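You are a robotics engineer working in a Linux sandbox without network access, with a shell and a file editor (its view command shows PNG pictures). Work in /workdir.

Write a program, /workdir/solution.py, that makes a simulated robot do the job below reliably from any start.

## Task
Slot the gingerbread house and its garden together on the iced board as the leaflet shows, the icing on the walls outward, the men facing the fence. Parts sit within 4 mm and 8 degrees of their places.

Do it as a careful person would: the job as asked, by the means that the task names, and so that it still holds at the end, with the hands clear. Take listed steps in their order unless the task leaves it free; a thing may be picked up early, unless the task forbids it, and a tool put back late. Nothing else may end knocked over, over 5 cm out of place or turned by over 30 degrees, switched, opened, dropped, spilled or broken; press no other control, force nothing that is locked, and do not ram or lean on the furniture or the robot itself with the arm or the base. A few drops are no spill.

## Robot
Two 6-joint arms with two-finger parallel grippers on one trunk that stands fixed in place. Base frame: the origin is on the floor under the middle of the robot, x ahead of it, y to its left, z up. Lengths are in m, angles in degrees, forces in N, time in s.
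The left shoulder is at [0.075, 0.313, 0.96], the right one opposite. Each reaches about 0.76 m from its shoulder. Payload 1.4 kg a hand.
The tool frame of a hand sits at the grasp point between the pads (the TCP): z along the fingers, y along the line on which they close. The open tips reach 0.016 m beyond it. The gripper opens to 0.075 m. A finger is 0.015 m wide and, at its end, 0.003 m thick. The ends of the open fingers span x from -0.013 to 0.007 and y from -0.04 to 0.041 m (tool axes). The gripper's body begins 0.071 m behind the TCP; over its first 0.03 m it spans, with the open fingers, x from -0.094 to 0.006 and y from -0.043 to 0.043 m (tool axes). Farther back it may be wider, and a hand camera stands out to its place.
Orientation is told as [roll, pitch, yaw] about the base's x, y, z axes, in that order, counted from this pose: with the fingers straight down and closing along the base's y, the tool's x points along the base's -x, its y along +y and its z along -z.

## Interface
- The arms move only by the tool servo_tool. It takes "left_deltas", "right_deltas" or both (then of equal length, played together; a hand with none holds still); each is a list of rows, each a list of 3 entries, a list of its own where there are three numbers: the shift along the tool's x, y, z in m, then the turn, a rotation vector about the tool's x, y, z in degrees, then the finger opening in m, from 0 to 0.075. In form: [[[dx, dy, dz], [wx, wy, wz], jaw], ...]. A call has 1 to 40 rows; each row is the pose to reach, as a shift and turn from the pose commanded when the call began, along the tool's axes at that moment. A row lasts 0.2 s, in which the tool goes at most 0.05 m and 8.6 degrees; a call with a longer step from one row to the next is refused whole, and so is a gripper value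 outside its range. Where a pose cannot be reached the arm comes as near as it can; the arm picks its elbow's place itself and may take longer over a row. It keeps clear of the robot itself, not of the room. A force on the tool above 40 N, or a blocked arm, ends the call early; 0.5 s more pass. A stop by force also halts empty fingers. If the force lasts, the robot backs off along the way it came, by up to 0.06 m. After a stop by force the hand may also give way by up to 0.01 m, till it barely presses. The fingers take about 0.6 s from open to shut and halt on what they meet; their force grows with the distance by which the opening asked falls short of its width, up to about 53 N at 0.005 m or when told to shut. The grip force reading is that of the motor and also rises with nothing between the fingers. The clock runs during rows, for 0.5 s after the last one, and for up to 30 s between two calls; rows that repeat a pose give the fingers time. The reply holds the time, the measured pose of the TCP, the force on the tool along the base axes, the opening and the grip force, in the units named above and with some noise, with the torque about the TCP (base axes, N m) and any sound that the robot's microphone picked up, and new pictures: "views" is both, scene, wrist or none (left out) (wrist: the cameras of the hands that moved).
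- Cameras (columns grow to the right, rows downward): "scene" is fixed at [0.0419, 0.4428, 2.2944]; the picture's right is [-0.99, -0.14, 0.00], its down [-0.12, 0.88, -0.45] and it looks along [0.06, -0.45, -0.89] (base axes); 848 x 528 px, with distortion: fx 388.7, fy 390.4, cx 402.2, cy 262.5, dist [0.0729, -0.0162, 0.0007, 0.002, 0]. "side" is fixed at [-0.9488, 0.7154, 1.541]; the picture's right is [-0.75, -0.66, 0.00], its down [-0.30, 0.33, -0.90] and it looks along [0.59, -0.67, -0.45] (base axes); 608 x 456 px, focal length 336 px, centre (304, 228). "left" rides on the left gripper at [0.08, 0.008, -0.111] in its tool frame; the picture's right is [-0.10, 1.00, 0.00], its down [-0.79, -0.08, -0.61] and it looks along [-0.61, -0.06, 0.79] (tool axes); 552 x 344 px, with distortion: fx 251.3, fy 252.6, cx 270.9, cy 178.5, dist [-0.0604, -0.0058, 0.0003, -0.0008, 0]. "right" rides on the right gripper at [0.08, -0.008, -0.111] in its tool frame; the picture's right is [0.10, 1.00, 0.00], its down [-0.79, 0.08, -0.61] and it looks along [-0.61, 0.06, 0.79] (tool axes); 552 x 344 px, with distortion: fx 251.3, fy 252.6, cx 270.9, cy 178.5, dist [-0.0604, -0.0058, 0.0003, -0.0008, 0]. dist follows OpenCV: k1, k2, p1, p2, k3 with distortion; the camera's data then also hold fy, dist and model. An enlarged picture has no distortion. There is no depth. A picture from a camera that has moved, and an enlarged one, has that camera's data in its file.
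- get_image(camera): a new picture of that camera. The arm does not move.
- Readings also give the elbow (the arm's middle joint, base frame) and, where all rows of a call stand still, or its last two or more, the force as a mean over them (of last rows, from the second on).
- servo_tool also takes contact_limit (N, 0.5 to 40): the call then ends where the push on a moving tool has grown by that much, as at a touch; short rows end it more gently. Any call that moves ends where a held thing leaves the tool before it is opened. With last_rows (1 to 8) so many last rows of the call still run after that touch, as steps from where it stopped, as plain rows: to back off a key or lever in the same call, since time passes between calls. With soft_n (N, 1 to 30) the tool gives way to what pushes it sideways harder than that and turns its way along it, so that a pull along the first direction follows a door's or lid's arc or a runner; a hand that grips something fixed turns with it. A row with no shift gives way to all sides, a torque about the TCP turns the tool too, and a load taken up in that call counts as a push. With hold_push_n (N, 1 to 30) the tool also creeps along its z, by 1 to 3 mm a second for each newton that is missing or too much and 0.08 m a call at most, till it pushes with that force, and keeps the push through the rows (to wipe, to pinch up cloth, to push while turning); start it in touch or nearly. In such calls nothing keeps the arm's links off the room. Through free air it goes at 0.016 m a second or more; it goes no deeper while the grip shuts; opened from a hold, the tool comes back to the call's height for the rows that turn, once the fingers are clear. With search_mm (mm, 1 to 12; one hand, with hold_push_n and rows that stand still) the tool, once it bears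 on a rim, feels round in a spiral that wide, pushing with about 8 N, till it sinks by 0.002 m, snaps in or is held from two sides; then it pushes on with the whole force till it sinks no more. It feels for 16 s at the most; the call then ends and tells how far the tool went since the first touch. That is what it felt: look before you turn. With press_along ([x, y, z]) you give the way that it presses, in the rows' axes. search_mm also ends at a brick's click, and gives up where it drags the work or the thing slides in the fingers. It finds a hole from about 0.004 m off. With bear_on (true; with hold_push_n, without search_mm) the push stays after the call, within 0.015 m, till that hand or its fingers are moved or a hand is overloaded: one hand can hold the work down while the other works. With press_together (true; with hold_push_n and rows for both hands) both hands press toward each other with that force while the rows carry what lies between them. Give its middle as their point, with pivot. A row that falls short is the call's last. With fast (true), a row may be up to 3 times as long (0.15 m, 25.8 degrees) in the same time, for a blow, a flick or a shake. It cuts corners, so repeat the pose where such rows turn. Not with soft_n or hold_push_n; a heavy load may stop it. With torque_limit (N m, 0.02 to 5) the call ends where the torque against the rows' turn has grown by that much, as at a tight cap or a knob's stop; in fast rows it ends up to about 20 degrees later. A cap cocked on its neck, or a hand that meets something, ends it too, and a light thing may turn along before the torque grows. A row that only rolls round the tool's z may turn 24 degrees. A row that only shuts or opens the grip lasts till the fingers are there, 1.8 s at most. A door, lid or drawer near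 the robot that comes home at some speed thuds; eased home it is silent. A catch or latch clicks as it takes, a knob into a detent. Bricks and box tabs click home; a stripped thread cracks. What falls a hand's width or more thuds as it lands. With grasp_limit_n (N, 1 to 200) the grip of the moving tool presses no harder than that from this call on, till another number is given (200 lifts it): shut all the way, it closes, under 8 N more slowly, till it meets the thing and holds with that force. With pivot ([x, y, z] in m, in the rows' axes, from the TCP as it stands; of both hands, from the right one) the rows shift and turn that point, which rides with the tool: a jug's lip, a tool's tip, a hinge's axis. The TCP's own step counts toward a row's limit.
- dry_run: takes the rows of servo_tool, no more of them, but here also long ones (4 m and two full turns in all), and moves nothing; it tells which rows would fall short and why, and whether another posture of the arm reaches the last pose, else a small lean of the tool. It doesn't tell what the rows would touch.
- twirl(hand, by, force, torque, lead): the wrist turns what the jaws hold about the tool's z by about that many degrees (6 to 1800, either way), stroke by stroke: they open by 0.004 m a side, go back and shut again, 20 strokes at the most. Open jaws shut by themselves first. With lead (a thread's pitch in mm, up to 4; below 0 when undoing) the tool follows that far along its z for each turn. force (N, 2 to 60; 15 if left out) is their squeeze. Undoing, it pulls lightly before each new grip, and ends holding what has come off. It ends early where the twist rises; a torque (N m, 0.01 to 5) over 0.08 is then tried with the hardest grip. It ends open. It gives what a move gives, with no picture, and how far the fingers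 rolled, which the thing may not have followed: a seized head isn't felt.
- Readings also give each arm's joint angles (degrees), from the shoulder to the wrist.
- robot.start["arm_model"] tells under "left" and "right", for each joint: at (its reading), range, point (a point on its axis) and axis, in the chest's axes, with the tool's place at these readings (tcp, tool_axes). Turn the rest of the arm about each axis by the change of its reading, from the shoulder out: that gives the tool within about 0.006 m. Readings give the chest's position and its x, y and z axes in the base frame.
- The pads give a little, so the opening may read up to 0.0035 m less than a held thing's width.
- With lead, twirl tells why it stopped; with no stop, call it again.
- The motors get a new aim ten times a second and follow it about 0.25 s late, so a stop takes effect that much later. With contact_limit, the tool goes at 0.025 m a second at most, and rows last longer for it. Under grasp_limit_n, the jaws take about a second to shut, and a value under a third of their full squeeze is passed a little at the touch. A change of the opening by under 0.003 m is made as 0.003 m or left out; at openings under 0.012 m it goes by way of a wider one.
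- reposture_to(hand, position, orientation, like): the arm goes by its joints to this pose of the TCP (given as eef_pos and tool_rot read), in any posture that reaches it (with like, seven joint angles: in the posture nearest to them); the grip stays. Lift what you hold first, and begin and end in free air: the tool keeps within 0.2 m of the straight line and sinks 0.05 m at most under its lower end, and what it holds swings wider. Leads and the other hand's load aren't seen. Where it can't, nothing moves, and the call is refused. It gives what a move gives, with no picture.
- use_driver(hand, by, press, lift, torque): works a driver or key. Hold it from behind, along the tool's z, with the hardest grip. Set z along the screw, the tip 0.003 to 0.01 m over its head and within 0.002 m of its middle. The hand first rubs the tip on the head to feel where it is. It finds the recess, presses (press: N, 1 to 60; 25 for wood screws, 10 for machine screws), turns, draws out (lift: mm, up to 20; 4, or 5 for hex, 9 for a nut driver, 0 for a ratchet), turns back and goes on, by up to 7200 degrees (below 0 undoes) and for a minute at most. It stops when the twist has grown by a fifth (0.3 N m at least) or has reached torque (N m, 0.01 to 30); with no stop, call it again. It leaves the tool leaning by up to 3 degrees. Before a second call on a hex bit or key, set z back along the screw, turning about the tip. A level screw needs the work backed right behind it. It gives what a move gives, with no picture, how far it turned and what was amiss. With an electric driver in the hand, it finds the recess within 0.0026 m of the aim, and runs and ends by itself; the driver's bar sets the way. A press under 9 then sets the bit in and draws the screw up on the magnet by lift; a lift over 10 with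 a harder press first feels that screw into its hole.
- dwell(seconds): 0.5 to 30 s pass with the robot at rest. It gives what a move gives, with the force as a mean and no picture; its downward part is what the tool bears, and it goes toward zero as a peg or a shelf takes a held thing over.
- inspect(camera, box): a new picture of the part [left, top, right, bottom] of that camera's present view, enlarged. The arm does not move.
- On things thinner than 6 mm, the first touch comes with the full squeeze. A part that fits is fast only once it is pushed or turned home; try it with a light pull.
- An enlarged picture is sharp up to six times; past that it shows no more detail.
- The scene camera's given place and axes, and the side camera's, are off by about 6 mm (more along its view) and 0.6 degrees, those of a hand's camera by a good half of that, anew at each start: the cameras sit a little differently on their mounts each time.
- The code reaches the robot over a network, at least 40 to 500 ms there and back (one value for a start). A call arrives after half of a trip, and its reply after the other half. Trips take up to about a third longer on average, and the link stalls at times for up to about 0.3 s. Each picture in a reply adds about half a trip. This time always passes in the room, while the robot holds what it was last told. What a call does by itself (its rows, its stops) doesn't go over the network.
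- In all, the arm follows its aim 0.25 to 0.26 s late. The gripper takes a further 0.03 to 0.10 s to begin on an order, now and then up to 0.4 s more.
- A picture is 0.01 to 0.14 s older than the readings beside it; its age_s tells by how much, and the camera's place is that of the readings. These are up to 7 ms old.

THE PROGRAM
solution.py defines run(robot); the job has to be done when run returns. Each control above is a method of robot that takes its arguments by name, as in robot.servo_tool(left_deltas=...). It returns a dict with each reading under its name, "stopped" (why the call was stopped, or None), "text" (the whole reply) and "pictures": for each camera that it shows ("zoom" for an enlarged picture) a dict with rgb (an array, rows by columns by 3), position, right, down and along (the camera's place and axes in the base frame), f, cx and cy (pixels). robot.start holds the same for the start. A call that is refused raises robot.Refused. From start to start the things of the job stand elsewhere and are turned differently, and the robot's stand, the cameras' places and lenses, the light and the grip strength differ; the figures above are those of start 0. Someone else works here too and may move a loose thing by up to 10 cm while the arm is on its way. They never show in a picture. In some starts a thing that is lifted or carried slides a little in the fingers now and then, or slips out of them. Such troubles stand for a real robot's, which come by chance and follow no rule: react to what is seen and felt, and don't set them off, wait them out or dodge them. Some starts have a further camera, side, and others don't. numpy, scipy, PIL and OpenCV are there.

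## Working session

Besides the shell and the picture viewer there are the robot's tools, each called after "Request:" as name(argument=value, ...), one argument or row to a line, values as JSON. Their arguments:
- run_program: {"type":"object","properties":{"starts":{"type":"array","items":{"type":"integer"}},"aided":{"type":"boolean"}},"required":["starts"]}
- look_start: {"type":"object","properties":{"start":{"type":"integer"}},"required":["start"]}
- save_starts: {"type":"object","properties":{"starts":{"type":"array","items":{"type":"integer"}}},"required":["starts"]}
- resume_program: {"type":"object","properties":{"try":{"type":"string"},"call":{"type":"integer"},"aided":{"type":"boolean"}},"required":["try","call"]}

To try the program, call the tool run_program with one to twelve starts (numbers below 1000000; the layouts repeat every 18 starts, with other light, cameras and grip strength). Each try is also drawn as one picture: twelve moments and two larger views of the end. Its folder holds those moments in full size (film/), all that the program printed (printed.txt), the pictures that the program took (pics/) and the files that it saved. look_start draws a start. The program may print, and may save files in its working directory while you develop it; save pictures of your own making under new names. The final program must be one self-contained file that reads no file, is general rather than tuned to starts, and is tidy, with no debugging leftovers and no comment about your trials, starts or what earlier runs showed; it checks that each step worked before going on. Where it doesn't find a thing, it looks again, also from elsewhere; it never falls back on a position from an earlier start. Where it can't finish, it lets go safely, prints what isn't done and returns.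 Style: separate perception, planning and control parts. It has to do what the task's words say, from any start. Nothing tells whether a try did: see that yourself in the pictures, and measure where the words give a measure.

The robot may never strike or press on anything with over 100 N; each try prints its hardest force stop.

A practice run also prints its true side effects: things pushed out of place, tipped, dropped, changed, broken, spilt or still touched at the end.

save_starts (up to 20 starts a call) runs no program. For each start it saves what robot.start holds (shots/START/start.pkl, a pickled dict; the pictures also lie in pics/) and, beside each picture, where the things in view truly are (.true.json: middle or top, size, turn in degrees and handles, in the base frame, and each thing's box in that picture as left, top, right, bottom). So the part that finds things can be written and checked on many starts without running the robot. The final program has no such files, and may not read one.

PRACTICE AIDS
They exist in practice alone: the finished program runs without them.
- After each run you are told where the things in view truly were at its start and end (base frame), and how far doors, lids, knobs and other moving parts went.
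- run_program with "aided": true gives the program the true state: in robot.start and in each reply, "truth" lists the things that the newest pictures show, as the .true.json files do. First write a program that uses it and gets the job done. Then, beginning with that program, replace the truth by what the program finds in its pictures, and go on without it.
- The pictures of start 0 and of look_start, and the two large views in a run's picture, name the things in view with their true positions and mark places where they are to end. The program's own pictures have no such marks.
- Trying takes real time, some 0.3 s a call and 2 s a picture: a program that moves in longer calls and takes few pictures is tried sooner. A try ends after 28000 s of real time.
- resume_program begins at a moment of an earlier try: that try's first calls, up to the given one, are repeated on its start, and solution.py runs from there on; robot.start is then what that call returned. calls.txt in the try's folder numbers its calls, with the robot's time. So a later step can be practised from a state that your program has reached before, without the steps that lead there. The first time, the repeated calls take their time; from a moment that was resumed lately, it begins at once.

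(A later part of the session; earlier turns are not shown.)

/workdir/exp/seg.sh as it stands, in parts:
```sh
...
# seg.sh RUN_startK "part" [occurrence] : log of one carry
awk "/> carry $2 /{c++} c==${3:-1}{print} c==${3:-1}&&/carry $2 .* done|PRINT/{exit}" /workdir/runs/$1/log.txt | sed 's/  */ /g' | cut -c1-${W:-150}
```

Request:
run_program(
  starts=[614,624,318,123],
  aided=true,
)

```text
start 614: the program ran to its end; ended at 2239 s after 1350 calls; force stops 0; side effects: none; picture: runs/043_start614/film.png
truly, at the start (base frame, m): iced cake board middle [0.404, 0.038, 0.752], turned -85.0 degrees; door gable middle [0.464, 0.375, 0.807], turned -90.0 degrees; window gable middle [0.444, -0.312, 0.807], turned -80.0 degrees; gingerbread wall middle [0.404, 0.375, 0.781], turned -90.0 degrees; gingerbread wall middle [0.385, -0.323, 0.781], turned -80.0 degrees; gingerbread door middle [0.349, 0.305, 0.774], turned -90.0 degrees; short tree biscuit middle [0.464, 0.26, 0.779], turned -90.0 degrees; tall tree biscuit middle [0.424, -0.199, 0.788], turned -80.0 degrees; gingerbread man middle [0.404, 0.26, 0.784], turned -90.0 degrees; gingerbread man middle [0.365, -0.209, 0.784], turned -80.0 degrees; gingerbread fence middle [0.349, 0.39, 0.768], turned -90.0 degrees; gingerbread fence middle [0.333, -0.347, 0.768], turned -80.0 degrees; short peppermint stick middle [0.349, 0.24, 0.775], turned -90.0 degrees; short peppermint stick middle [0.307, -0.199, 0.775], turned -80.0 degrees; gingerbread roof middle [0.268, 0.428, 0.769], turned 101.0 degrees; gingerbread roof middle [0.222, -0.345, 0.769], turned 11.0 degrees
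truly, at the end (base frame, m): iced cake board middle [0.366, 0.006, 0.752], turned -72.0 degrees; door gable middle [0.464, 0.375, 0.807], turned -90.0 degrees; window gable middle [0.443, -0.324, 0.807], turned -80.0 degrees; gingerbread wall middle [0.404, 0.375, 0.781], turned -90.0 degrees; gingerbread wall middle [0.384, -0.334, 0.781], turned -80.0 degrees; gingerbread door middle [0.349, 0.305, 0.774], turned -90.0 degrees; short tree biscuit middle [0.464, 0.26, 0.779], turned -90.0 degrees; tall tree biscuit middle [0.423, -0.211, 0.788], turned -80.0 degrees; gingerbread man middle [0.404, 0.26, 0.784], turned -90.0 degrees; gingerbread man middle [0.364, -0.221, 0.784], turned -80.0 degrees; gingerbread fence middle [0.349, 0.39, 0.768], turned -90.0 degrees; gingerbread fence middle [0.332, -0.359, 0.768], turned -80.0 degrees; short peppermint stick middle [0.265, 0.006, 0.794], turned -133.0 degrees; short peppermint stick middle [0.291, -0.05, 0.784], turned -32.0 degrees; gingerbread roof middle [0.268, 0.428, 0.769], turned 101.0 degrees; gingerbread roof middle [0.221, -0.356, 0.769], turned 11.0 degrees
ridge stick: the fingers have met something
left post: it does not go in
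left post: it does not go in
left post: it does not go in
right post: it does not go in
right post: it does not go in
right post: it does not go in
right post: it does not go in
{(24, 0): '211111', (45, 0): '111121', (24, 1): '212112', (45, 1): '111212'}
left post: it is not in its place
right post: it is not in its place
right post: it is not in its place
right post: it is not in its place
right post: it is not where it was
t 2238 calls 1026 real 2663 cpu 229 fitted: 0000000000000011

start 624: the program ran to its end; ended at 2138 s after 1216 calls; force stops 0; side effects: house post r is still touched; picture: runs/043_start624/film.png
truly, at the start (base frame, m): iced cake board middle [0.328, -0.015, 0.752], turned -178.0 degrees; door gable middle [0.464, 0.325, 0.807], turned -90.0 degrees; window gable middle [0.442, -0.391, 0.807], turned -104.0 degrees; gingerbread wall middle [0.404, 0.325, 0.781], turned -90.0 degrees; gingerbread wall middle [0.384, -0.377, 0.781], turned -104.0 degrees; gingerbread door middle [0.349, 0.255, 0.774], turned -90.0 degrees; short tree biscuit middle [0.464, 0.21, 0.779], turned -90.0 degrees; tall tree biscuit middle [0.47, -0.28, 0.788], turned -104.0 degrees; gingerbread man middle [0.404, 0.21, 0.784], turned -90.0 degrees; gingerbread man middle [0.412, -0.265, 0.784], turned -104.0 degrees; gingerbread fence middle [0.349, 0.34, 0.768], turned -90.0 degrees; gingerbread fence middle [0.327, -0.378, 0.768], turned -104.0 degrees; short peppermint stick middle [0.349, 0.19, 0.775], turned -90.0 degrees; short peppermint stick middle [0.363, -0.232, 0.775], turned -104.0 degrees; gingerbread roof middle [0.27, 0.382, 0.769], turned -162.0 degrees; gingerbread roof middle [0.225, -0.408, 0.769], turned 172.0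 degrees
truly, at the end (base frame, m): iced cake board middle [0.358, -0.079, 0.765], turned -59.0 degrees; door gable middle [0.463, 0.329, 0.807], turned -90.0 degrees; window gable middle [0.443, -0.397, 0.807], turned -104.0 degrees; gingerbread wall middle [0.403, 0.329, 0.781], turned -90.0 degrees; gingerbread wall middle [0.385, -0.383, 0.781], turned -104.0 degrees; gingerbread door middle [0.348, 0.259, 0.774], turned -90.0 degrees; short tree biscuit middle [0.463, 0.214, 0.779], turned -90.0 degrees; tall tree biscuit middle [0.47, -0.286, 0.788], turned -104.0 degrees; gingerbread man middle [0.403, 0.214, 0.784], turned -90.0 degrees; gingerbread man middle [0.412, -0.272, 0.784], turned -104.0 degrees; gingerbread fence middle [0.348, 0.343, 0.768], turned -90.0 degrees; gingerbread fence middle [0.328, -0.385, 0.768], turned -104.0 degrees; short peppermint stick middle [0.28, -0.093, 0.811], turned -103.0 degrees; short peppermint stick middle [0.309, -0.154, 0.811], turned 87.0 degrees; gingerbread roof middle [0.269, 0.385, 0.769], turned -162.0 degrees; gingerbread roof middle [0.226, -0.415, 0.769], turned 173.0 degrees
left post: it does not go in
left post: it does not go in
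right post: it does not go in
right post: the board has been moved
{(24, 0): '111112', (45, 0): '211111', (24, 1): '121112', (45, 1): '111111'}
left post: it is not down in its place
right post: it is not down in its place
right post: it does not go in
right post: it does not go in
right post: it does not go in
right post: it does not go in
t 2138 calls 971 real 2660 cpu 121 fitted: 0000000000000010

start 318: the program ran to its end; ended at 2733 s after 1353 calls; force stops 0; side effects: house post r is still touched; picture: runs/043_start318/film.png
truly, at the start (base frame, m): iced cake board middle [0.328, -0.015, 0.752], turned -178.0 degrees; door gable middle [0.464, 0.325, 0.807], turned -90.0 degrees; window gable middle [0.442, -0.391, 0.807], turned -104.0 degrees; gingerbread wall middle [0.404, 0.325, 0.781], turned -90.0 degrees; gingerbread wall middle [0.384, -0.377, 0.781], turned -104.0 degrees; gingerbread door middle [0.349, 0.255, 0.774], turned -90.0 degrees; short tree biscuit middle [0.464, 0.21, 0.779], turned -90.0 degrees; tall tree biscuit middle [0.47, -0.28, 0.788], turned -104.0 degrees; gingerbread man middle [0.404, 0.21, 0.784], turned -90.0 degrees; gingerbread man middle [0.412, -0.265, 0.784], turned -104.0 degrees; gingerbread fence middle [0.349, 0.34, 0.768], turned -90.0 degrees; gingerbread fence middle [0.327, -0.378, 0.768], turned -104.0 degrees; short peppermint stick middle [0.349, 0.19, 0.775], turned -90.0 degrees; short peppermint stick middle [0.363, -0.232, 0.775], turned -104.0 degrees; gingerbread roof middle [0.27, 0.382, 0.769], turned -162.0 degrees; gingerbread roof middle [0.225, -0.408, 0.769], turned 172.0 degrees
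truly, at the end (base frame, m): iced cake board middle [0.334, 0.161, 0.785], turned -147.0 degrees; door gable middle [0.479, 0.388, 0.807], turned -88.0 degrees; window gable middle [0.445, -0.398, 0.807], turned -104.0 degrees; gingerbread wall middle [0.422, 0.386, 0.781], turned -88.0 degrees; gingerbread wall middle [0.387, -0.384, 0.781], turned -103.0 degrees; gingerbread door middle [0.37, 0.316, 0.773], turned -88.0 degrees; short tree biscuit middle [0.484, 0.273, 0.779], turned -88.0 degrees; tall tree biscuit middle [0.472, -0.287, 0.788], turned -104.0 degrees; gingerbread man middle [0.423, 0.296, 0.776], turned -89.0 degrees; gingerbread man middle [0.413, -0.273, 0.784], turned -104.0 degrees; gingerbread fence middle [0.364, 0.399, 0.768], turned -88.0 degrees; gingerbread fence middle [0.33, -0.386, 0.768], turned -103.0 degrees; short peppermint stick middle [0.609, 0.022, 0.746], turned 145.0 degrees; short peppermint stick middle [0.404, 0.035, 1.002], turned -150.0 degrees; gingerbread roof middle [0.283, 0.438, 0.769], turned -160.0 degrees; gingerbread roof middle [0.227, -0.416, 0.769], turned 173.0 degrees
board: the board has been moved
left post: it does not go in
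left post: it does not go in
right post: it does not go in
right post: it does not go in
right post: it does not go in
{(24, 0): '111111', (45, 0): '111111', (24, 1): '212123', (45, 1): '111111'}
left post: the board was out of sight
left post: the board was out of sight
left post: the board has been moved
left post: it does not go in
left post: the board was out of sight
left post: the fingers shut to 0 mm instead of 12
right post: the board was out of sight
right post: the board was out of sight
right post: the board was out of sight
right post: the board was out of sight
right post: the board was out of sight
board: the fingers shut to 0 mm instead of 64
board: the fingers shut to 0 mm instead of 64
right post: the fingers shut to 0 mm instead of 12
t 2732 calls 1075 real 3330 cpu 167 fitted: 00000000000000?0

start 123: the program ran to its end; ended at 2423 s after 1354 calls; force stops 0; side effects: none; picture: runs/043_start123/film.png
truly, at the start (base frame, m): iced cake board middle [0.343, 0.038, 0.752], turned -14.0 degrees; door gable middle [0.464, 0.375, 0.807], turned -90.0 degrees; window gable middle [0.455, -0.319, 0.807], turned -91.0 degrees; gingerbread wall middle [0.404, 0.375, 0.781], turned -90.0 degrees; gingerbread wall middle [0.395, -0.318, 0.781], turned -91.0 degrees; gingerbread door middle [0.349, 0.305, 0.774], turned -90.0 degrees; short tree biscuit middle [0.464, 0.26, 0.779], turned -90.0 degrees; tall tree biscuit middle [0.457, -0.204, 0.788], turned -91.0 degrees; gingerbread man middle [0.404, 0.26, 0.784], turned -90.0 degrees; gingerbread man middle [0.397, -0.203, 0.784], turned -91.0 degrees; gingerbread fence middle [0.349, 0.39, 0.768], turned -90.0 degrees; gingerbread fence middle [0.34, -0.332, 0.768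], turned -91.0 degrees; short peppermint stick middle [0.349, 0.24, 0.775], turned -90.0 degrees; short peppermint stick middle [0.342, -0.182, 0.775], turned -91.0 degrees; gingerbread roof middle [0.274, 0.375, 0.769], turned -90.0 degrees; gingerbread roof middle [0.252, -0.359, 0.769], turned -90.0 degrees
truly, at the end (base frame, m): iced cake board middle [0.368, 0.036, 0.752], turned -69.0 degrees; door gable middle [0.465, 0.378, 0.807], turned -90.0 degrees; window gable middle [0.453, -0.324, 0.807], turned -91.0 degrees; gingerbread wall middle [0.405, 0.378, 0.781], turned -90.0 degrees; gingerbread wall middle [0.393, -0.322, 0.781], turned -91.0 degrees; gingerbread door middle [0.35, 0.308, 0.774], turned -89.0 degrees; short tree biscuit middle [0.465, 0.263, 0.779], turned -90.0 degrees; tall tree biscuit middle [0.455, -0.209, 0.788], turned -91.0 degrees; gingerbread man middle [0.405, 0.263, 0.784], turned -89.0 degrees; gingerbread man middle [0.395, -0.207, 0.784], turned -91.0 degrees; gingerbread fence middle [0.349, 0.392, 0.768], turned -90.0 degrees; gingerbread fence middle [0.338, -0.336, 0.768], turned -91.0 degrees; short peppermint stick middle [0.351, 0.243, 0.775], turned -120.0 degrees; short peppermint stick middle [0.294, -0.023, 0.782], turned -98.0 degrees; gingerbread roof middle [0.275, 0.377, 0.769], turned -90.0 degrees; gingerbread roof middle [0.25, -0.362, 0.769], turned -91.0 degrees
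right post: it does not go in
right post: it does not go in
right post: it does not go in
right post: it does not go in
{(24, 0): '111111', (45, 0): '111111', (24, 1): '111122', (45, 1): '111311'}
left post: it is not in its place
left post: the fingers shut to 0 mm instead of 12
left post: it is not where it was
left post: it lies differently
left post: the right arm stopped (it fell short)
right post: it is not in its place
t 2422 calls 1052 real 2846 cpu 144 fitted: 0000000000000001
```

```bash
cd /workdir; for s in 614 624 318 123; do echo == $s; grep -E 'TRIAL|SPOILT' runs/043_start$s/log.txt | sed 's/  */ /g; s/size \[[^]]*\]//; s/\[[^]]*\]\/\([0-9]*\)/\1/g' | cut -c1-130; done
```

```text
== 614
 322 TRIAL l 24 x n 2 22 22 true [-1. 0.6 0. ] tilt 1  seen [0.87] [-0.1 0.1 -0.1 -0.1 -0.8 0.0]
 380 TRIAL l 45 x n 1 14 true [-1. 0.6 0. ] tilt 1  seen [0.9] [-0.4 -0.3 -0.1 0.5 -0.4 -0.0]
 463 TRIAL l 24 y n 2 14 14 true [-1. 0.6 0. ] tilt 0  seen [0.91] [-0.0 -0.1 -0.1 0.1 0.1 0.0]
 527 TRIAL l 45 y n 1 22 true [-1. 0.6 0. ] tilt 1  seen [0.94] [0.1 -0.8 0.3 1.2 0.4 0.0]
 582 TRIAL l 24 x n 1 22 true [-1. 0.6 0. ] tilt 0  seen [0.9] [-0.3 0.0 0.1 -0.1 -0.3 -0.0]
 636 TRIAL l 45 x n 1 22 true [-1. 0.6 0. ] tilt 0  seen [0.91] [-0.2 -0.4 -0.3 0.5 -0.1 -0.0]
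 692 TRIAL l 24 y n 1 14 true [-0.1 0.3 0. ] tilt 0  seen [0.94] [0.3 -0.5 0.3 0.6 0.5 -0.0]
 756 TRIAL l 45 y n 1 22 true [-0.1 0.3 0. ] tilt 0  seen [0.96] [-0.1 0.7 0.5 -1.0 -0.1 0.0]
 817 TRIAL l 24 x n 1 22 true [-1. 0.6 0. ] tilt 0  seen [0.93] [-0.0 -0.2 0.1 0.3 -0.1 0.0]
 876 TRIAL l 45 x n 1 22 true [-1. 0.6 0. ] tilt 0  seen [0.88] [0.5 0.4 -0.2 -0.5 -0.0 0.0]
 966 TRIAL l 24 y n 2 14 14 true [-1. 0.6 0. ] tilt 0  seen [0.89] [-0.1 -0.3 0.0 0.3 0.2 -0.0]
 1039 TRIAL l 45 y n 1 22 true [-1. 0.6 0. ] tilt 0  seen [0.87] [0.4 -0.1 0.3 0.0 0.4 -0.0]
 1114 TRIAL r 24 x n 1 22 true [-0.4 0.1 0. ] tilt 2  seen [0.89] [0.7 -0.0 0.7 -0.0 1.7 -0.0]
 1164 TRIAL r 45 x n 1 22 true [-0.4 0.1 0. ] tilt 0  seen [0.95] [-0.1 -0.2 -0.3 0.2 -0.2 -0.0]
 1226 TRIAL r 24 y n 1 14 true [-0.4 0.1 0. ] tilt 1  seen [0.97] [0.4 -0.1 -0.5 0.1 0.5 -0.0]
 1307 TRIAL r 45 y n 2 22 14 true [-0.1 1. 0. ] tilt 2  seen [0.97] [0.4 -0.3 0.4 0.4 1.5 0.0]
 1362 TRIAL r 24 x n 1 22 true [-0.4 0.1 0. ] tilt 0  seen [0.96] [-0.3 -0.4 0.0 0.6 -0.1 -0.0]
 1442 TRIAL r 45 x n 2 22 14 true [-0.4 0.1 0. ] tilt 0  seen [0.93] [-0.5 0.0 -0.1 0.2 -0.2 -0.0]
 1509 TRIAL r 24 y n 1 22 true [-0.4 0.1 0. ] tilt 1  seen [0.97] [0.1 0.3 0.3 -0.6 -0.4 0.0]
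 1573 TRIAL r 45 y n 1 22 true [-0.4 0.1 0. ] tilt 0  seen [0.95] [-0.1 -0.5 -0.3 0.7 -0.3 -0.0]
 1632 TRIAL r 24 x n 1 22 true [-0.4 0.1 0. ] tilt 0  seen [0.95] [0.1 -0.0 -0.1 0.0 -0.1 -0.0]
 1684 TRIAL r 45 x n 1 22 true [-0.4 0.1 0. ] tilt 0  seen [0.92] [0.3 0.4 -0.1 -0.4 0.1 0.0]
 1766 TRIAL r 24 y n 2 22 22 true [-0.4 0.1 0. ] tilt 0  seen [0.96] [-0.2 -0.5 0.2 0.6 -0.2 0.0]
 1852 TRIAL r 45 y n 2 22 22 true [-0.4 0.1 0. ] tilt 0  seen [0.95] [-0.2 -0.0 0.3 0.1 0.1 0.0]
 1903 SPOILT left post 0 False true [-2.3 -6.4 12. ] tilt 0 
 1918 SPOILT left post 1 True true [-2.3 -6.4 12. ] tilt 0 
 1973 SPOILT right post 0 False true [8.7 5.5 6. ] tilt 24 
 1995 SPOILT right post 1 False true [8.7 5.5 6. ] tilt 24 
 2019 SPOILT right post 2 False true [8.7 5.5 6. ] tilt 24 
 2167 SPOILT right post 3 False true [-58.3 -6.4 12. ] tilt 0 
 2238 SPOILT right post 4 True true [2.1 1.4 2. ] tilt 8 
== 624
 210 TRIAL l 24 x n 1 22 true [-0.4 1.4 0. ] tilt 3  seen [0.95] [-1.2 0.3 -0.3 -0.9 -2.6 0.0]
 306 TRIAL l 45 x n 2 22 22 true [0.2 0.1 0. ] tilt 0  seen [0.91] [-0.1 -0.5 0.1 0.6 -0.2 0.0]
 368 TRIAL l 24 y n 1 22 true [-0.1 0.3 0. ] tilt 1  seen [0.88] [-0.0 -0.3 0.3 0.4 0.1 0.0]
 428 TRIAL l 45 y n 1 14 true [-0.1 0.3 0. ] tilt 1  seen [0.88] [-0.5 -0.2 0.1 0.4 -0.4 0.0]
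 489 TRIAL l 24 x n 1 22 true [ 0.9 -0. 0. ] tilt 1  seen [0.9] [-0.3 -0.4 0.3 0.5 -0.4 0.0]
 552 TRIAL l 45 x n 1 22 true [-0.1 0.3 0. ] tilt 1  seen [0.92] [-0.5 -0.5 0.3 0.7 -1.2 0.0]
 643 TRIAL l 24 y n 2 14 14 true [ 0.5 -1. 0. ] tilt 0  seen [0.9] [-0.1 -0.5 0.3 0.6 0.2 0.0]
 706 TRIAL l 45 y n 1 22 true [-0.1 0.3 0. ] tilt 0  seen [0.88] [-0.5 -0.7 -0.0 0.9 -0.5 0.0]
 770 TRIAL l 24 x n 1 22 true [-0.1 0.3 0. ] tilt 0  seen [0.89] [-0.1 -0.1 0.1 0.0 -0.0 -0.0]
 833 TRIAL l 45 x n 1 22 true [-0.1 0.3 0. ] tilt 1  seen [0.92] [-0.0 -0.2 0.5 0.3 -0.4 -0.0]
 896 TRIAL l 24 y n 1 22 true [-1. 0.6 0. ] tilt 0  seen [0.89] [-0.4 -1.1 -0.3 1.3 -0.0 0.0]
 956 TRIAL l 45 y n 1 14 true [-1. 0.6 0. ] tilt 0  seen [0.91] [-0.0 -0.6 0.4 0.7 0.2 0.0]
 1031 TRIAL r 24 x n 1 22 true [ 0.5 -0.2 0. ] tilt 5  seen [0.96] [1.9 0.6 0.3 -0.4 4.2 0.0]
 1086 TRIAL r 45 x n 1 22 true [-1.3 0.5 4. ] tilt 2  seen [0.96] [-1.4 0.7 1.6 -0.8 -1.0 -0.0]
 1149 TRIAL r 24 y n 1 22 true [-1. 0.4 0. ] tilt 1  seen [0.91] [0.4 0.1 0.1 -0.1 0.7 0.0]
 1198 TRIAL r 45 y n 1 22 true [-0.1 2.1 5. ] tilt 5  seen [0.92] [-0.5 -0.5 -0.6 0.7 -0.8 0.0]
 1280 TRIAL r 24 x n 1 22 true [-0.1 1. 0. ] tilt 2  seen [0.95] [-0.8 0.1 0.4 -0.1 -1.5 -0.0]
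 1328 TRIAL r 45 x n 1 22 true [-0.3 1.1 4. ] tilt 2  seen [0.92] [-0.9 0.7 1.0 -1.0 -0.5 -0.0]
 1396 TRIAL r 24 y n 1 22 true [-2.3 -5.6 10. ] tilt 13  seen [0.88] [-1.2 -1.6 -0.3 4.4 -3.5 -0.1]
 1465 TRIAL r 45 y n 1 22 true [-0.8 -2.9 11. ] tilt 9  seen [0.89] [-0.7 -2.1 0.2 5.1 -1.3 -0.1]
 1556 TRIAL r 24 x n 2 22 22 true [0.7 0.8 0. ] tilt 1  seen [0.95] [0.6 0.7 0.2 -1.1 0.7 0.0]
 1628 TRIAL r 45 x n 1 22 true [-2.7 2.2 13. ] tilt 8  seen [0.95] [0.3 -0.6 -0.6 1.0 -0.1 0.0]
 1735 TRIAL r 24 y n 2 22 22 true [-1.6 1.2 14. ] tilt 5  seen [0.96] [-1.0 0.7 0.6 -1.2 -2.4 0.0]
 1797 TRIAL r 45 y n 1 22 true [-0.6 5.5 21. ] tilt 9  seen [0.93] [1.0 0.4 0.8 -0.5 2.9 -0.0]
 1881 SPOILT left post 0 False true [-1.1 15.1 17. ] tilt 38 
 1926 SPOILT left post 1 True true [-1. 11.5 19. ] tilt 33 
 2017 SPOILT right post 0 False true [ 9.5 1. 23. ] tilt 21 
 2056 SPOILT right post 1 False true [14. 6.5 37. ] tilt 41 
 2079 SPOILT right post 2 False true [10.2 -1.8 40. ] tilt 40 
 2108 SPOILT right post 3 False true [ 4.5 17.9 40. ] tilt 43 
 2138 SPOILT right post 4 False true [ 5.9 6.6 39. ] tilt 42 
== 318
 224 TRIAL l 24 x n 1 22 true [-0.4 0.3 0. ] tilt 1  seen [0.87] [-0.3 -0.0 -0.3 0.2 -0.2 -0.0]
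 298 TRIAL l 45 x n 1 22 true [ 3.1 -2.9 3. ] tilt 10  seen [0.86] [3.9 -0.9 5.5 1.7 8.4 -0.1]
 404 TRIAL l 24 y n 2 22 14 true [0.4 0.6 0. ] tilt 0  seen [0.95] [-0.4 -0.2 0.1 0.5 -0.1 0.0]
 479 TRIAL l 45 y n 1 14 true [ 0.6 -0.3 0. ] tilt 1  seen [0.9] [-0.3 -0.2 1.5 0.2 -0.4 0.0]
 552 TRIAL l 24 x n 1 22 true [ 1.4 -3.5 3. ] tilt 8  seen [0.85] [2.8 0.1 0.3 -0.4 6.8 0.0]
 630 TRIAL l 45 x n 1 22 true [0.4 0.5 0. ] tilt 0  seen [0.93] [0.3 0.2 0.1 -0.4 0.4 0.0]
 690 TRIAL l 24 y n 1 22 true [ 0.2 -0.2 0. ] tilt 2  seen [0.92] [0.3 -0.0 0.2 -0.2 1.2 0.0]
 774 TRIAL l 45 y n 1 22 true [ 2.3 -0.2 10. ] tilt 4  seen [0.9] [-0.4 0.0 12.0 0.1 0.0 -0.0]
 839 TRIAL l 24 x n 1 14 true [-2.8 -3.1 2. ] tilt 9  seen [0.85] [2.1 -0.3 -0.4 0.5 5.3 -0.0]
 921 TRIAL l 45 x n 1 22 true [ 1.8 -1.5 9. ] tilt 7  seen [0.88] [1.0 0.0 -0.7 0.4 4.6 -0.0]
 1027 TRIAL l 24 y n 2 22 14 true [ 0.1 -0. 0. ] tilt 0  seen [0.9] [-0.1 -0.1 0.0 0.2 0.1 0.0]
 1091 TRIAL l 45 y n 1 22 true [0.2 0.3 0. ] tilt 1  seen [0.94] [0.0 -0.2 0.5 0.5 0.7 -0.0]
 1168 TRIAL r 24 x n 1 22 true [-0.2 -0. 0. ] tilt 0  seen [0.92] [-0.1 -0.1 0.0 0.1 0.3 0.0]
 1231 TRIAL r 45 x n 1 22 true [0.8 0.1 0. ] tilt 0  seen [0.9] [-0.1 -0.0 0.1 0.0 -0.3 -0.0]
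 1295 TRIAL r 24 y n 1 22 true [0.8 0.1 0. ] tilt 0  seen [0.94] [-0.1 -0.3 0.2 0.4 0.0 0.0]
 1361 TRIAL r 45 y n 1 22 true [ 0.2 -0.2 0. ] tilt 0  seen [0.95] [0.2 -0.3 0.1 0.4 0.3 0.0]
 1427 TRIAL r 24 x n 1 22 true [0.1 0.8 0. ] tilt 1  seen [0.95] [0.3 -0.2 0.3 0.1 0.5 0.0]
 1491 TRIAL r 45 x n 1 22 true [0.1 0.8 0. ] tilt 1  seen [0.95] [0.4 -0.3 0.4 0.4 0.8 0.0]
 1590 TRIAL r 24 y n 2 22 14 true [ 0.2 -0.2 0. ] tilt 0  seen [0.94] [0.1 -0.1 -0.1 0.1 0.2 0.0]
 1654 TRIAL r 45 y n 1 22 true [ 0.2 -0.2 0. ] tilt 0  seen [0.95] [0.1 -0.7 -0.0 1.0 0.2 0.0]
 1720 TRIAL r 24 x n 1 22 true [ 1.2 -0.1 0. ] tilt 1  seen [0.96] [0.1 -0.3 0.2 0.3 0.3 0.0]
 1786 TRIAL r 45 x n 1 22 true [-0.4 -0.6 0. ] tilt 0  seen [0.95] [-0.2 -0.1 0.3 0.1 -0.0 -0.0]
 1936 TRIAL r 24 y n 3 22 14 14 true [-0.4 -0.6 0. ] tilt 0  seen [0.96] [0.3 -0.3 0.2 0.4 0.3 0.0]
 2003 TRIAL r 45 y n 1 14 true [-0.4 -0.6 0. ] tilt 0  seen [0.94] [-0.1 -0.5 0.3 0.6 0.1 0.0]
 2082 SPOILT left post 0 False true [ -49.4 -140.1 154. ] tilt 17 
 2094 SPOILT left post 1 False true [ 33.3 -18.1 38. ] tilt 37 
 2126 SPOILT left post 2 False true [ 9.1 4.4 73. ] tilt 33 
 2158 SPOILT left post 3 False true [ -33.8 -149.1 198. ] tilt 18 
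 2315 SPOILT left post 4 False true [60.7 2.7 39. ] tilt 11 
 2419 SPOILT right post 0 False true [292.3 566.7 170. ] tilt 20 
 2461 SPOILT right post 1 False true [292.8 567.6 168. ] tilt 20 
 2504 SPOILT right post 2 False true [290.9 566.4 166. ] tilt 20 
 2544 SPOILT right post 3 False true [291.4 567.2 168. ] tilt 20 
 2732 SPOILT right post 4 False true [-19.5 233.5 219. ] tilt 47 
== 123
 181 TRIAL l 24 x n 1 22 true [ 0.8 -0.3 0. ] tilt 0  seen [0.92] [-0.0 0.2 0.4 -0.3 -0.3 0.0]
 252 TRIAL l 45 x n 1 22 true [-0.1 0.1 0. ] tilt 0  seen [0.9] [0.1 -0.7 -0.0 0.8 0.5 -0.0]
 315 TRIAL l 24 y n 1 14 true [-0.1 0.1 0. ] tilt 0  seen [0.94] [-0.1 -0.8 0.6 1.1 -0.2 -0.0]
 376 TRIAL l 45 y n 1 14 true [-0.1 0.1 0. ] tilt 1  seen [0.96] [-0.3 -0.5 0.4 0.6 -0.6 -0.0]
 438 TRIAL l 24 x n 1 22 true [-0.1 0.1 0. ] tilt 0  seen [0.95] [0.0 -0.5 0.3 0.7 0.2 -0.0]
 499 TRIAL l 45 x n 1 22 true [-0.1 0.1 0. ] tilt 0  seen [0.95] [0.1 -0.6 0.3 0.9 -0.2 -0.0]
 565 TRIAL l 24 y n 1 22 true [-0.4 -0.8 0. ] tilt 0  seen [0.93] [-0.1 -0.5 0.2 0.7 -0.1 -0.0]
 629 TRIAL l 45 y n 1 14 true [-0.1 0.1 0. ] tilt 0  seen [0.9] [-0.3 -0.6 0.6 0.9 -0.5 -0.0]
 697 TRIAL l 24 x n 1 22 true [-1.4 -0.5 0. ] tilt 0  seen [0.95] [0.2 -0.6 0.2 0.8 0.6 0.0]
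 765 TRIAL l 45 x n 1 22 true [-1.4 -0.5 0. ] tilt 0  seen [0.96] [-0.0 -0.6 0.4 0.9 0.2 0.0]
 828 TRIAL l 24 y n 1 14 true [-1. 0.5 0. ] tilt 0  seen [0.91] [0.3 -0.9 0.4 1.2 0.4 -0.0]
 890 TRIAL l 45 y n 1 14 true [-0.1 0.1 0. ] tilt 0  seen [0.93] [0.5 -0.5 0.2 0.5 0.8 -0.0]
 960 TRIAL r 24 x n 1 22 true [-0.7 -0.8 0. ] tilt 0  seen [0.98] [0.5 0.8 0.7 -1.0 0.7 -0.0]
 1024 TRIAL r 45 x n 1 22 true [-0.7 -0.8 0. ] tilt 1  seen [0.98] [-0.1 0.6 0.7 -0.9 -0.3 -0.0]
 1090 TRIAL r 24 y n 1 22 true [-0.7 -0.8 0. ] tilt 1  seen [0.95] [0.1 -0.3 0.4 0.3 -0.1 -0.0]
 1227 TRIAL r 45 y n 3 22 22 14 true [-0.7 -0.8 0. ] tilt 0  seen [0.93] [-0.1 -0.3 -0.1 0.4 -0.2 -0.0]
 1291 TRIAL r 24 x n 1 22 true [-0.7 -0.8 0. ] tilt 0  seen [0.88] [0.8 0.2 0.3 -0.6 0.8 0.0]
 1357 TRIAL r 45 x n 1 22 true [-0.7 -0.8 0. ] tilt 0  seen [0.93] [-1.4 0.8 0.5 -0.7 0.0 -0.0]
 1460 TRIAL r 24 y n 2 22 22 true [-0.7 -0.8 0. ] tilt 1  seen [0.94] [0.3 1.0 0.6 -1.5 0.1 -0.0]
 1529 TRIAL r 45 y n 1 22 true [-0.7 -0.8 0. ] tilt 0  seen [0.95] [0.6 0.8 0.6 -1.3 0.6 0.0]
 1595 TRIAL r 24 x n 1 22 true [-0.7 -0.8 0. ] tilt 0  seen [0.96] [0.5 0.2 0.3 -0.4 0.4 -0.0]
 1654 TRIAL r 45 x n 1 22 true [ 0.9 -0.3 0. ] tilt 1  seen [0.97] [0.2 -0.2 0.4 0.2 0.1 -0.0]
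 1752 TRIAL r 24 y n 2 22 22 true [ 0.9 -0.3 0. ] tilt 1  seen [0.97] [0.3 1.2 0.7 -1.7 0.4 0.0]
 1816 TRIAL r 45 y n 1 22 true [ 0.9 -0.3 0. ] tilt 0  seen [0.9] [0.6 0.4 0.3 -0.8 0.6 -0.0]
 1887 SPOILT left post 0 False true [-8.2 17. -1. ] tilt 53 
 1951 SPOILT left post 1 False true [-8.2 17. -1. ] tilt 53 
 1977 SPOILT left post 2 False true [-8.2 17. -1. ] tilt 53 
 2024 SPOILT left post 3 False true [-8.2 17. -1. ] tilt 53 
 2129 SPOILT left post 4 False true [ 8.7 7.6 28. ] tilt 159 
 2323 SPOILT right post 0 False true [ 8.7 -1.2 8. ] tilt 24 
 2422 SPOILT right post 1 True true [ 0.6 -0.2 0. ] tilt 5 
```

```bash
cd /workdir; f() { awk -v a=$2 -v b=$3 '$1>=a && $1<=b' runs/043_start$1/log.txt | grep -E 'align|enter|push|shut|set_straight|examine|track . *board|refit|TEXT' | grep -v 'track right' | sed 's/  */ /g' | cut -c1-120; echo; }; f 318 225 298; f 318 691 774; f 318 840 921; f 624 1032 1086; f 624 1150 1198
```

```text
 228 refit_seated left left post True 0.75 [-0.2 0.1 -0.2 0.2 -0.3 -0.0] 
 243 shut 10.6 
 252 align left right left post board True 0.68 hold [0.2 -0.1 0.8 0.2 -8.4 -0.0] #19 #20 (0.6s)
 263 push [-12.1 -8.4 -2.4 -1.7 0.9 -0.6] 
 263 enter True corner [-12.1 -8.3 -2.3] aim [-2. -0.2] 
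 264 push [-11.4 -8.3 -2.8 -1.8 0.9 -0.1] 
 266 push [-11.3 -8.4 -3.0 -1.9 0.9 -0.0] 
 267 push [-10.6 -8.9 -4.8 -1.9 1.3 -0.2] 
 269 push [-11.2 -8.9 -5.3 -1.8 1.5 -0.0] 
 271 push [-11.6 -9.2 -5.9 -1.9 1.5 -0.1] 
 273 push [-11.7 -9.3 -6.3 -1.9 1.5 -0.1] 
 279 set_straight [-6.9 10.1 -1.0 -2.0 -0.3 -0.5] 
 293 examine left left post 0.86 [3.9 -0.9 5.5 1.7 8.4 -0.1] OFF #21 
 298 examine left left post 0.85 [4.5 -0.3 5.6 0.2 10.0 -0.0] OFF #22 

 697 refit_seated left left post True 0.74 [-0.3 -0.1 0.2 -1.0 1.0 0.0] 
 712 shut 10.6 
 723 align left right left post board True 0.91 hold [-0.6 -0.2 -1.3 0.3 -0.1 0.0] #47 #48 
 734 align left left post board True 0.58 hold [-0.6 -0.2 -1.3 0.3 -0.1 0.0] #49 
 741 push [-0.0 -5.7 9.9 -0.6 0.4 0.5] 
 741 enter False corner [ 0.1 -5.7 10. ] aim [ 1.9 -0.6] 
 742 push [0.1 -5.1 9.7 -0.6 0.4 0.5] 
 744 push [0.2 -5.0 9.6 -0.6 0.4 0.3] 
 746 push [1.5 -5.2 8.2 -0.7 0.1 0.2] 
 748 push [1.9 -5.6 5.6 -0.8 0.0 0.1] 
 750 push [1.7 -6.0 3.8 -1.0 0.0 0.1] 
 751 push [1.8 -5.9 -0.3 -1.1 -0.0 0.1] 
 753 push [1.5 -5.9 -0.6 -1.1 -0.0 0.2] 
 755 push [1.5 -6.1 -0.8 -1.1 -0.0 0.2] 
 760 set_straight [2.0 -5.0 -0.0 1.0 0.5 -0.1] 
 769 examine left left post 0.90 [-0.4 0.0 12.0 0.1 0.0 -0.0] OFF #50 
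 774 examine left left post 0.88 [0.5 0.1 -0.3 -0.4 1.1 -0.0] sits #51 

 847 refit_seated left left post False 0.23 [-0.7 -0.0 -0.2 0.5 5.3 -0.0] #57 
 852 examine left left post 0.88 [2.8 -0.3 1.5 0.8 6.5 -0.0] OFF #58 
 857 examine left left post 0.82 [1.2 -0.3 -0.0 0.5 2.2 -0.0] sits #59 
 878 shut 10.9 
 889 align left right left post board True 0.84 hold [3.7 -0.1 -0.5 0.1 6.6 -0.0] #60 #61 (0.7s)
 900 push [1.9 2.7 -5.0 0.2 -0.7 -0.5] 
 900 enter True corner [ 1.9 2.7 -5.1] aim [1.2 1.6] 
 901 push [1.4 4.4 -5.5 0.3 -0.2 0.0] 
 902 push [1.6 4.2 -6.0 0.3 -0.2 -0.0] 
 907 set_straight [-2.4 2.4 0.3 -0.5 -0.3 0.3] 
 921 examine left left post 0.88 [1.0 0.0 -0.7 0.4 4.6 -0.0] sits #62 

 1039 refit_seated right right post True 0.70 [-0.3 0.4 0.4 0.1 4.2 -0.0] 
 1053 shut 10.6 
 1061 align right left right post board True 0.79 hold [1.6 -0.0 0.7 0.1 -7.3 -0.0] #70 #71 (0.6s)
 1066 push [1.7 1.4 -5.7 0.3 0.0 -0.0] 
 1067 push [2.1 1.4 -6.2 0.4 -0.1 -0.0] 
 1070 set_straight [-1.6 0.3 -0.2 -0.2 -0.2 0.1] 
 1086 examine right right post 0.96 [-1.4 0.7 1.6 -0.8 -1.0 -0.0] sits #72 

 1154 refit_seated right right post True 0.63 [0.1 0.0 0.1 0.1 0.9 -0.0] 
 1168 shut 10.6 
 1176 align right left right post board True 0.81 hold [-0.4 0.2 1.8 -0.1 2.8 0.0] #78 #79 (2.4s)
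 1183 push [0.9 4.0 -14.5 1.1 -0.1 0.1] 
 1187 set_straight [-2.8 2.6 0.1 -0.5 -0.7 -0.0] 
 1198 examine right right post 0.92 [-0.5 -0.5 -0.6 0.7 -0.8 0.0] sits #81 
```

```bash
cd /workdir && for s in 614 123; do awk '$1>=1853 || FILENAME~/123/ && $1>=1817' runs/043_start$s/log.txt | grep -E 'examine|SPOILT|find_loose|PRINT|shut' | sed 's/  */ /g; s/\([0-9.,-]\{40\}\)[0-9.,-]*/\1/' | cut -c1-130; echo; done; grep -h 'examine [a-z]* [a-z]* post' runs/03[34678]_start*/log.txt | awk '{print substr($6,1,3)}' | sort | uniq -c
```

```text
 1873 shut 10.6 
 1898 examine left left post 0.47 [4.1 0.0 5.8 0.0 7.9 -0.0] OFF #135 
 1900 examine left left post 0.55 [3.1 -0.1 -0.1 0.2 4.6 0.0] OFF #136 
 1903 examine left left post 0.50 [4.2 -0.6 5.4 0.6 7.8 -0.0] OFF #137 
 1903 PRINT left post: it is not in its place
 1903 SPOILT left post 0 False true [-2.3 -6.4 12. ] tilt 0 size [0.012, 0.012, 0.06]
 1908 examine left left post 0.52 [-2.2 -0.2 0.7 0.2 -4.5 0.0] sits #138 
 1912 examine left left post 0.82 [0.0 -1.8 -0.1 4.2 -1.1 -0.0] sits #139 
 1918 examine left left post 0.61 [-2.4 -0.2 -0.1 0.1 -4.9 0.0] sits #140 
 1918 SPOILT left post 1 True true [-2.3 -6.4 12. ] tilt 0 size [0.012, 0.012, 0.06]
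 1940 shut 10.9 
 1965 examine right right post 0.18 [0.0 0.0 0.0 0.0 0.0 0.0] sits #143 
 1968 examine right right post 0.47 [-0.1 2.8 -0.3 -6.1 0.2 -0.0] OFF #144 
 1973 examine right right post 0.39 [-0.1 2.8 -0.3 -6.1 0.2 -0.0] OFF #145 
 1973 PRINT right post: it is not in its place
 1973 SPOILT right post 0 False true [8.7 5.5 6. ] tilt 24 size [0.012, 0.012, 0.06]
 1977 examine right right post 0.50 [4.6 -0.7 4.6 1.0 9.2 -0.1] OFF #146 
 1983 examine right right post 0.77 [4.8 -0.3 5.9 0.9 9.6 -0.1] OFF #147 
 1985 examine right right post 0.43 [4.2 -0.1 5.5 0.1 7.8 -0.0] OFF #148 
 1989 examine right right post 0.31 [4.2 -0.1 5.5 0.1 7.8 -0.0] OFF #149 
 1995 examine right right post 0.47 [5.3 -0.7 5.6 1.3 10.0 -0.1] OFF #150 
 1995 PRINT right post: it is not in its place
 1995 SPOILT right post 1 False true [8.7 5.5 6. ] tilt 24 size [0.012, 0.012, 0.06]
 1998 examine right right post 0.20 [0.0 0.0 0.0 0.0 0.0 0.0] sits #151 
 2005 examine right right post 0.88 [4.7 -0.1 5.3 1.1 9.9 -0.1] OFF #152 
 2008 examine right right post 0.45 [0.0 2.3 0.2 -5.3 0.3 -0.0] sits #153 
 2011 examine right right post 0.48 [4.4 -0.1 5.7 0.1 8.2 -0.0] OFF #154 
 2019 examine right right post 0.26 [4.4 -0.1 5.7 0.1 8.2 -0.0] OFF #155 
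 2019 PRINT right post: it is not in its place
 2019 SPOILT right post 2 False true [8.7 5.5 6. ] tilt 24 size [0.012, 0.012, 0.06]
 2021 examine right right post 0.24 [0.0 0.0 0.0 0.0 0.0 0.0] sits #156 
 2027 examine right right post 0.57 [4.3 -0.2 5.5 0.4 8.4 -0.0] OFF #157 
 2030 examine right right post 0.37 [4.3 -0.2 5.5 0.4 8.4 -0.0] OFF #158 
 2034 find_loose right right post True 0.321 -0.035 -138.6 z0.772 #160 (8.3s)
 2057 find_loose right right post False 0.322 -0.035 -138.6 z0.772 #164 (8.0s)
 2070 find_loose right right post False 0.322 -0.035 -138.6 z0.772 #166 (7.9s)
 2081 find_loose right right post False 0.321 -0.035 -138.6 z0.772 #168 (7.9s)
 2092 find_loose right right post False 0.321 -0.035 -138.6 z0.772 #170 (7.9s)
 2103 find_loose right right post True 0.309 -0.097 -38.2 z0.772 #172 (8.5s)
 2125 find_loose left right post False 0.309 -0.097 -38.2 z0.772 #176 (7.7s)
 2136 find_loose left right post False 0.309 -0.097 -38.2 z0.772 #178 (7.6s)
 2150 find_loose right right post True 0.266 -0.003 -154.4 z0.766 #180 (8.3s)
 2167 PRINT right post: it is not where it was
 2167 SPOILT right post 3 False true [-58.3 -6.4 12. ] tilt 0 size [0.012, 0.012, 0.06]
 2170 find_loose right right post True 0.289 -0.046 47.2 z0.763 #184 (5.3s)
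 2195 shut 10.9 
 2227 examine left right post 0.86 [0.6 -2.6 -0.2 7.6 1.2 0.1] OFF #189 
 2238 examine right right post 0.87 [0.5 1.4 -0.2 -3.3 2.4 -0.1] sits #190 
 2238 SPOILT right post 4 True true [2.1 1.4 2. ] tilt 8 size [0.012, 0.012, 0.06]
 2238 PRINT t 2238 calls 1026 real 2663 cpu 229 fitted: 0000000000000011

 1839 shut 10.9 
 1878 examine left left post 0.33 [0.0 0.0 0.0 0.0 0.0 0.0] sits #123 
 1882 examine left left post 0.55 [-2.6 0.7 0.6 -0.7 -5.2 -0.0] sits #124 
 1887 examine left left post 0.46 [-0.1 -0.1 11.9 0.3 -0.4 -0.0] OFF #125 
 1887 PRINT left post: it is not in its place
 1887 SPOILT left post 0 False true [-8.2 17. -1. ] tilt 53 size [0.012, 0.012, 0.06]
 1892 examine left left post 0.40 [-0.8 -0.1 11.8 0.2 -0.7 -0.0] OFF #126 
 1896 examine left left post 0.16 [-0.8 -0.1 11.8 0.2 -0.7 -0.0] OFF #127 
 1903 examine left left post 0.82 [-1.5 1.5 2.4 -2.3 -2.0 0.0] OFF #128 
 1906 examine left left post 0.77 [0.2 2.2 -0.1 -6.4 2.3 -0.1] OFF #129 
 1912 examine left left post 0.27 [0.2 2.2 -0.1 -6.4 2.3 -0.1] OFF #130 
 1919 examine left left post 0.31 [0.2 2.2 -0.1 -6.4 2.3 -0.1] OFF #132 
 1926 examine left left post 0.44 [-0.4 0.0 11.7 -0.0 -0.6 -0.0] OFF #133 
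 1934 examine left left post 0.25 [-0.4 0.0 11.7 -0.0 -0.6 -0.0] OFF #134 
 1946 PRINT left post: the fingers shut to 0 mm instead of 12
 1951 SPOILT left post 1 False true [-8.2 17. -1. ] tilt 53 size [0.012, 0.012, 0.06]
 1956 examine left left post 0.78 [-3.2 0.4 5.7 -0.4 -7.3 -0.0] OFF #135 
 1960 examine left left post 0.58 [2.2 -0.1 -0.2 0.1 5.2 -0.0] sits #136 
 1970 examine left left post 0.26 [-3.2 0.4 5.7 -0.4 -7.3 -0.0] OFF #138 
 1974 examine left left post 0.27 [-3.2 0.4 5.7 -0.4 -7.3 -0.0] OFF #139 
 1977 examine left left post 0.23 [-3.2 0.4 5.7 -0.4 -7.3 -0.0] OFF #140 
 1977 PRINT left post: it is not where it was
 1977 SPOILT left post 2 False true [-8.2 17. -1. ] tilt 53 size [0.012, 0.012, 0.06]
 1980 examine left left post 0.16 [0.0 0.0 0.0 0.0 0.0 0.0] sits #141 
 1984 examine left left post 0.24 [0.0 0.0 0.0 0.0 0.0 0.0] sits #142 
 1989 examine left left post 0.24 [0.0 0.0 0.0 0.0 0.0 0.0] sits #143 
 1994 find_loose left left post True 0.306 0.053 -43.1 z0.770 #145 (1.9s)
 2024 PRINT left post: it lies differently
 2024 SPOILT left post 3 False true [-8.2 17. -1. ] tilt 53 size [0.012, 0.012, 0.06]
 2050 shut 10.9 
 2088 shut 10.9 
 2125 PRINT left post: the right arm stopped (it fell short)
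 2129 SPOILT left post 4 False true [ 8.7 7.6 28. ] tilt 159 size [0.012, 0.012, 0.06]
 2169 shut 11.2 
 2216 shut 10.9 
 2284 shut 10.9 
 2316 examine right right post 0.24 [0.0 0.0 0.0 0.0 0.0 0.0] sits #166 
 2320 examine right right post 0.46 [0.0 -0.1 6.2 0.2 0.1 -0.0] OFF #167 
 2323 examine right right post 0.48 [-0.3 1.9 0.1 -4.9 -0.6 0.0] sits #168 
 2323 PRINT right post: it is not in its place
 2323 SPOILT right post 0 False true [ 8.7 -1.2 8. ] tilt 24 size [0.012, 0.012, 0.06]
 2328 examine right right post 0.27 [0.0 0.0 0.0 0.0 0.0 0.0] sits #169 
 2333 examine right right post 0.34 [0.0 0.0 0.0 0.0 0.0 0.0] sits #170 
 2337 examine right right post 0.56 [0.1 -0.1 -0.1 0.6 0.4 0.0] sits #171 
 2342 find_loose right right post True 0.298 -0.039 -84.9 z0.764 #173 (8.6s)
 2376 shut 10.9 
 2422 examine right right post 0.90 [1.2 0.1 0.3 -0.3 3.4 0.0] sits #179 
 2422 SPOILT right post 1 True true [ 0.6 -0.2 0. ] tilt 5 size [0.012, 0.012, 0.06]
 2422 PRINT t 2422 calls 1052 real 2846 cpu 144 fitted: 0000000000000001

      1 0.1
      9 0.6
     34 0.7
     93 0.8
     99 0.9
```

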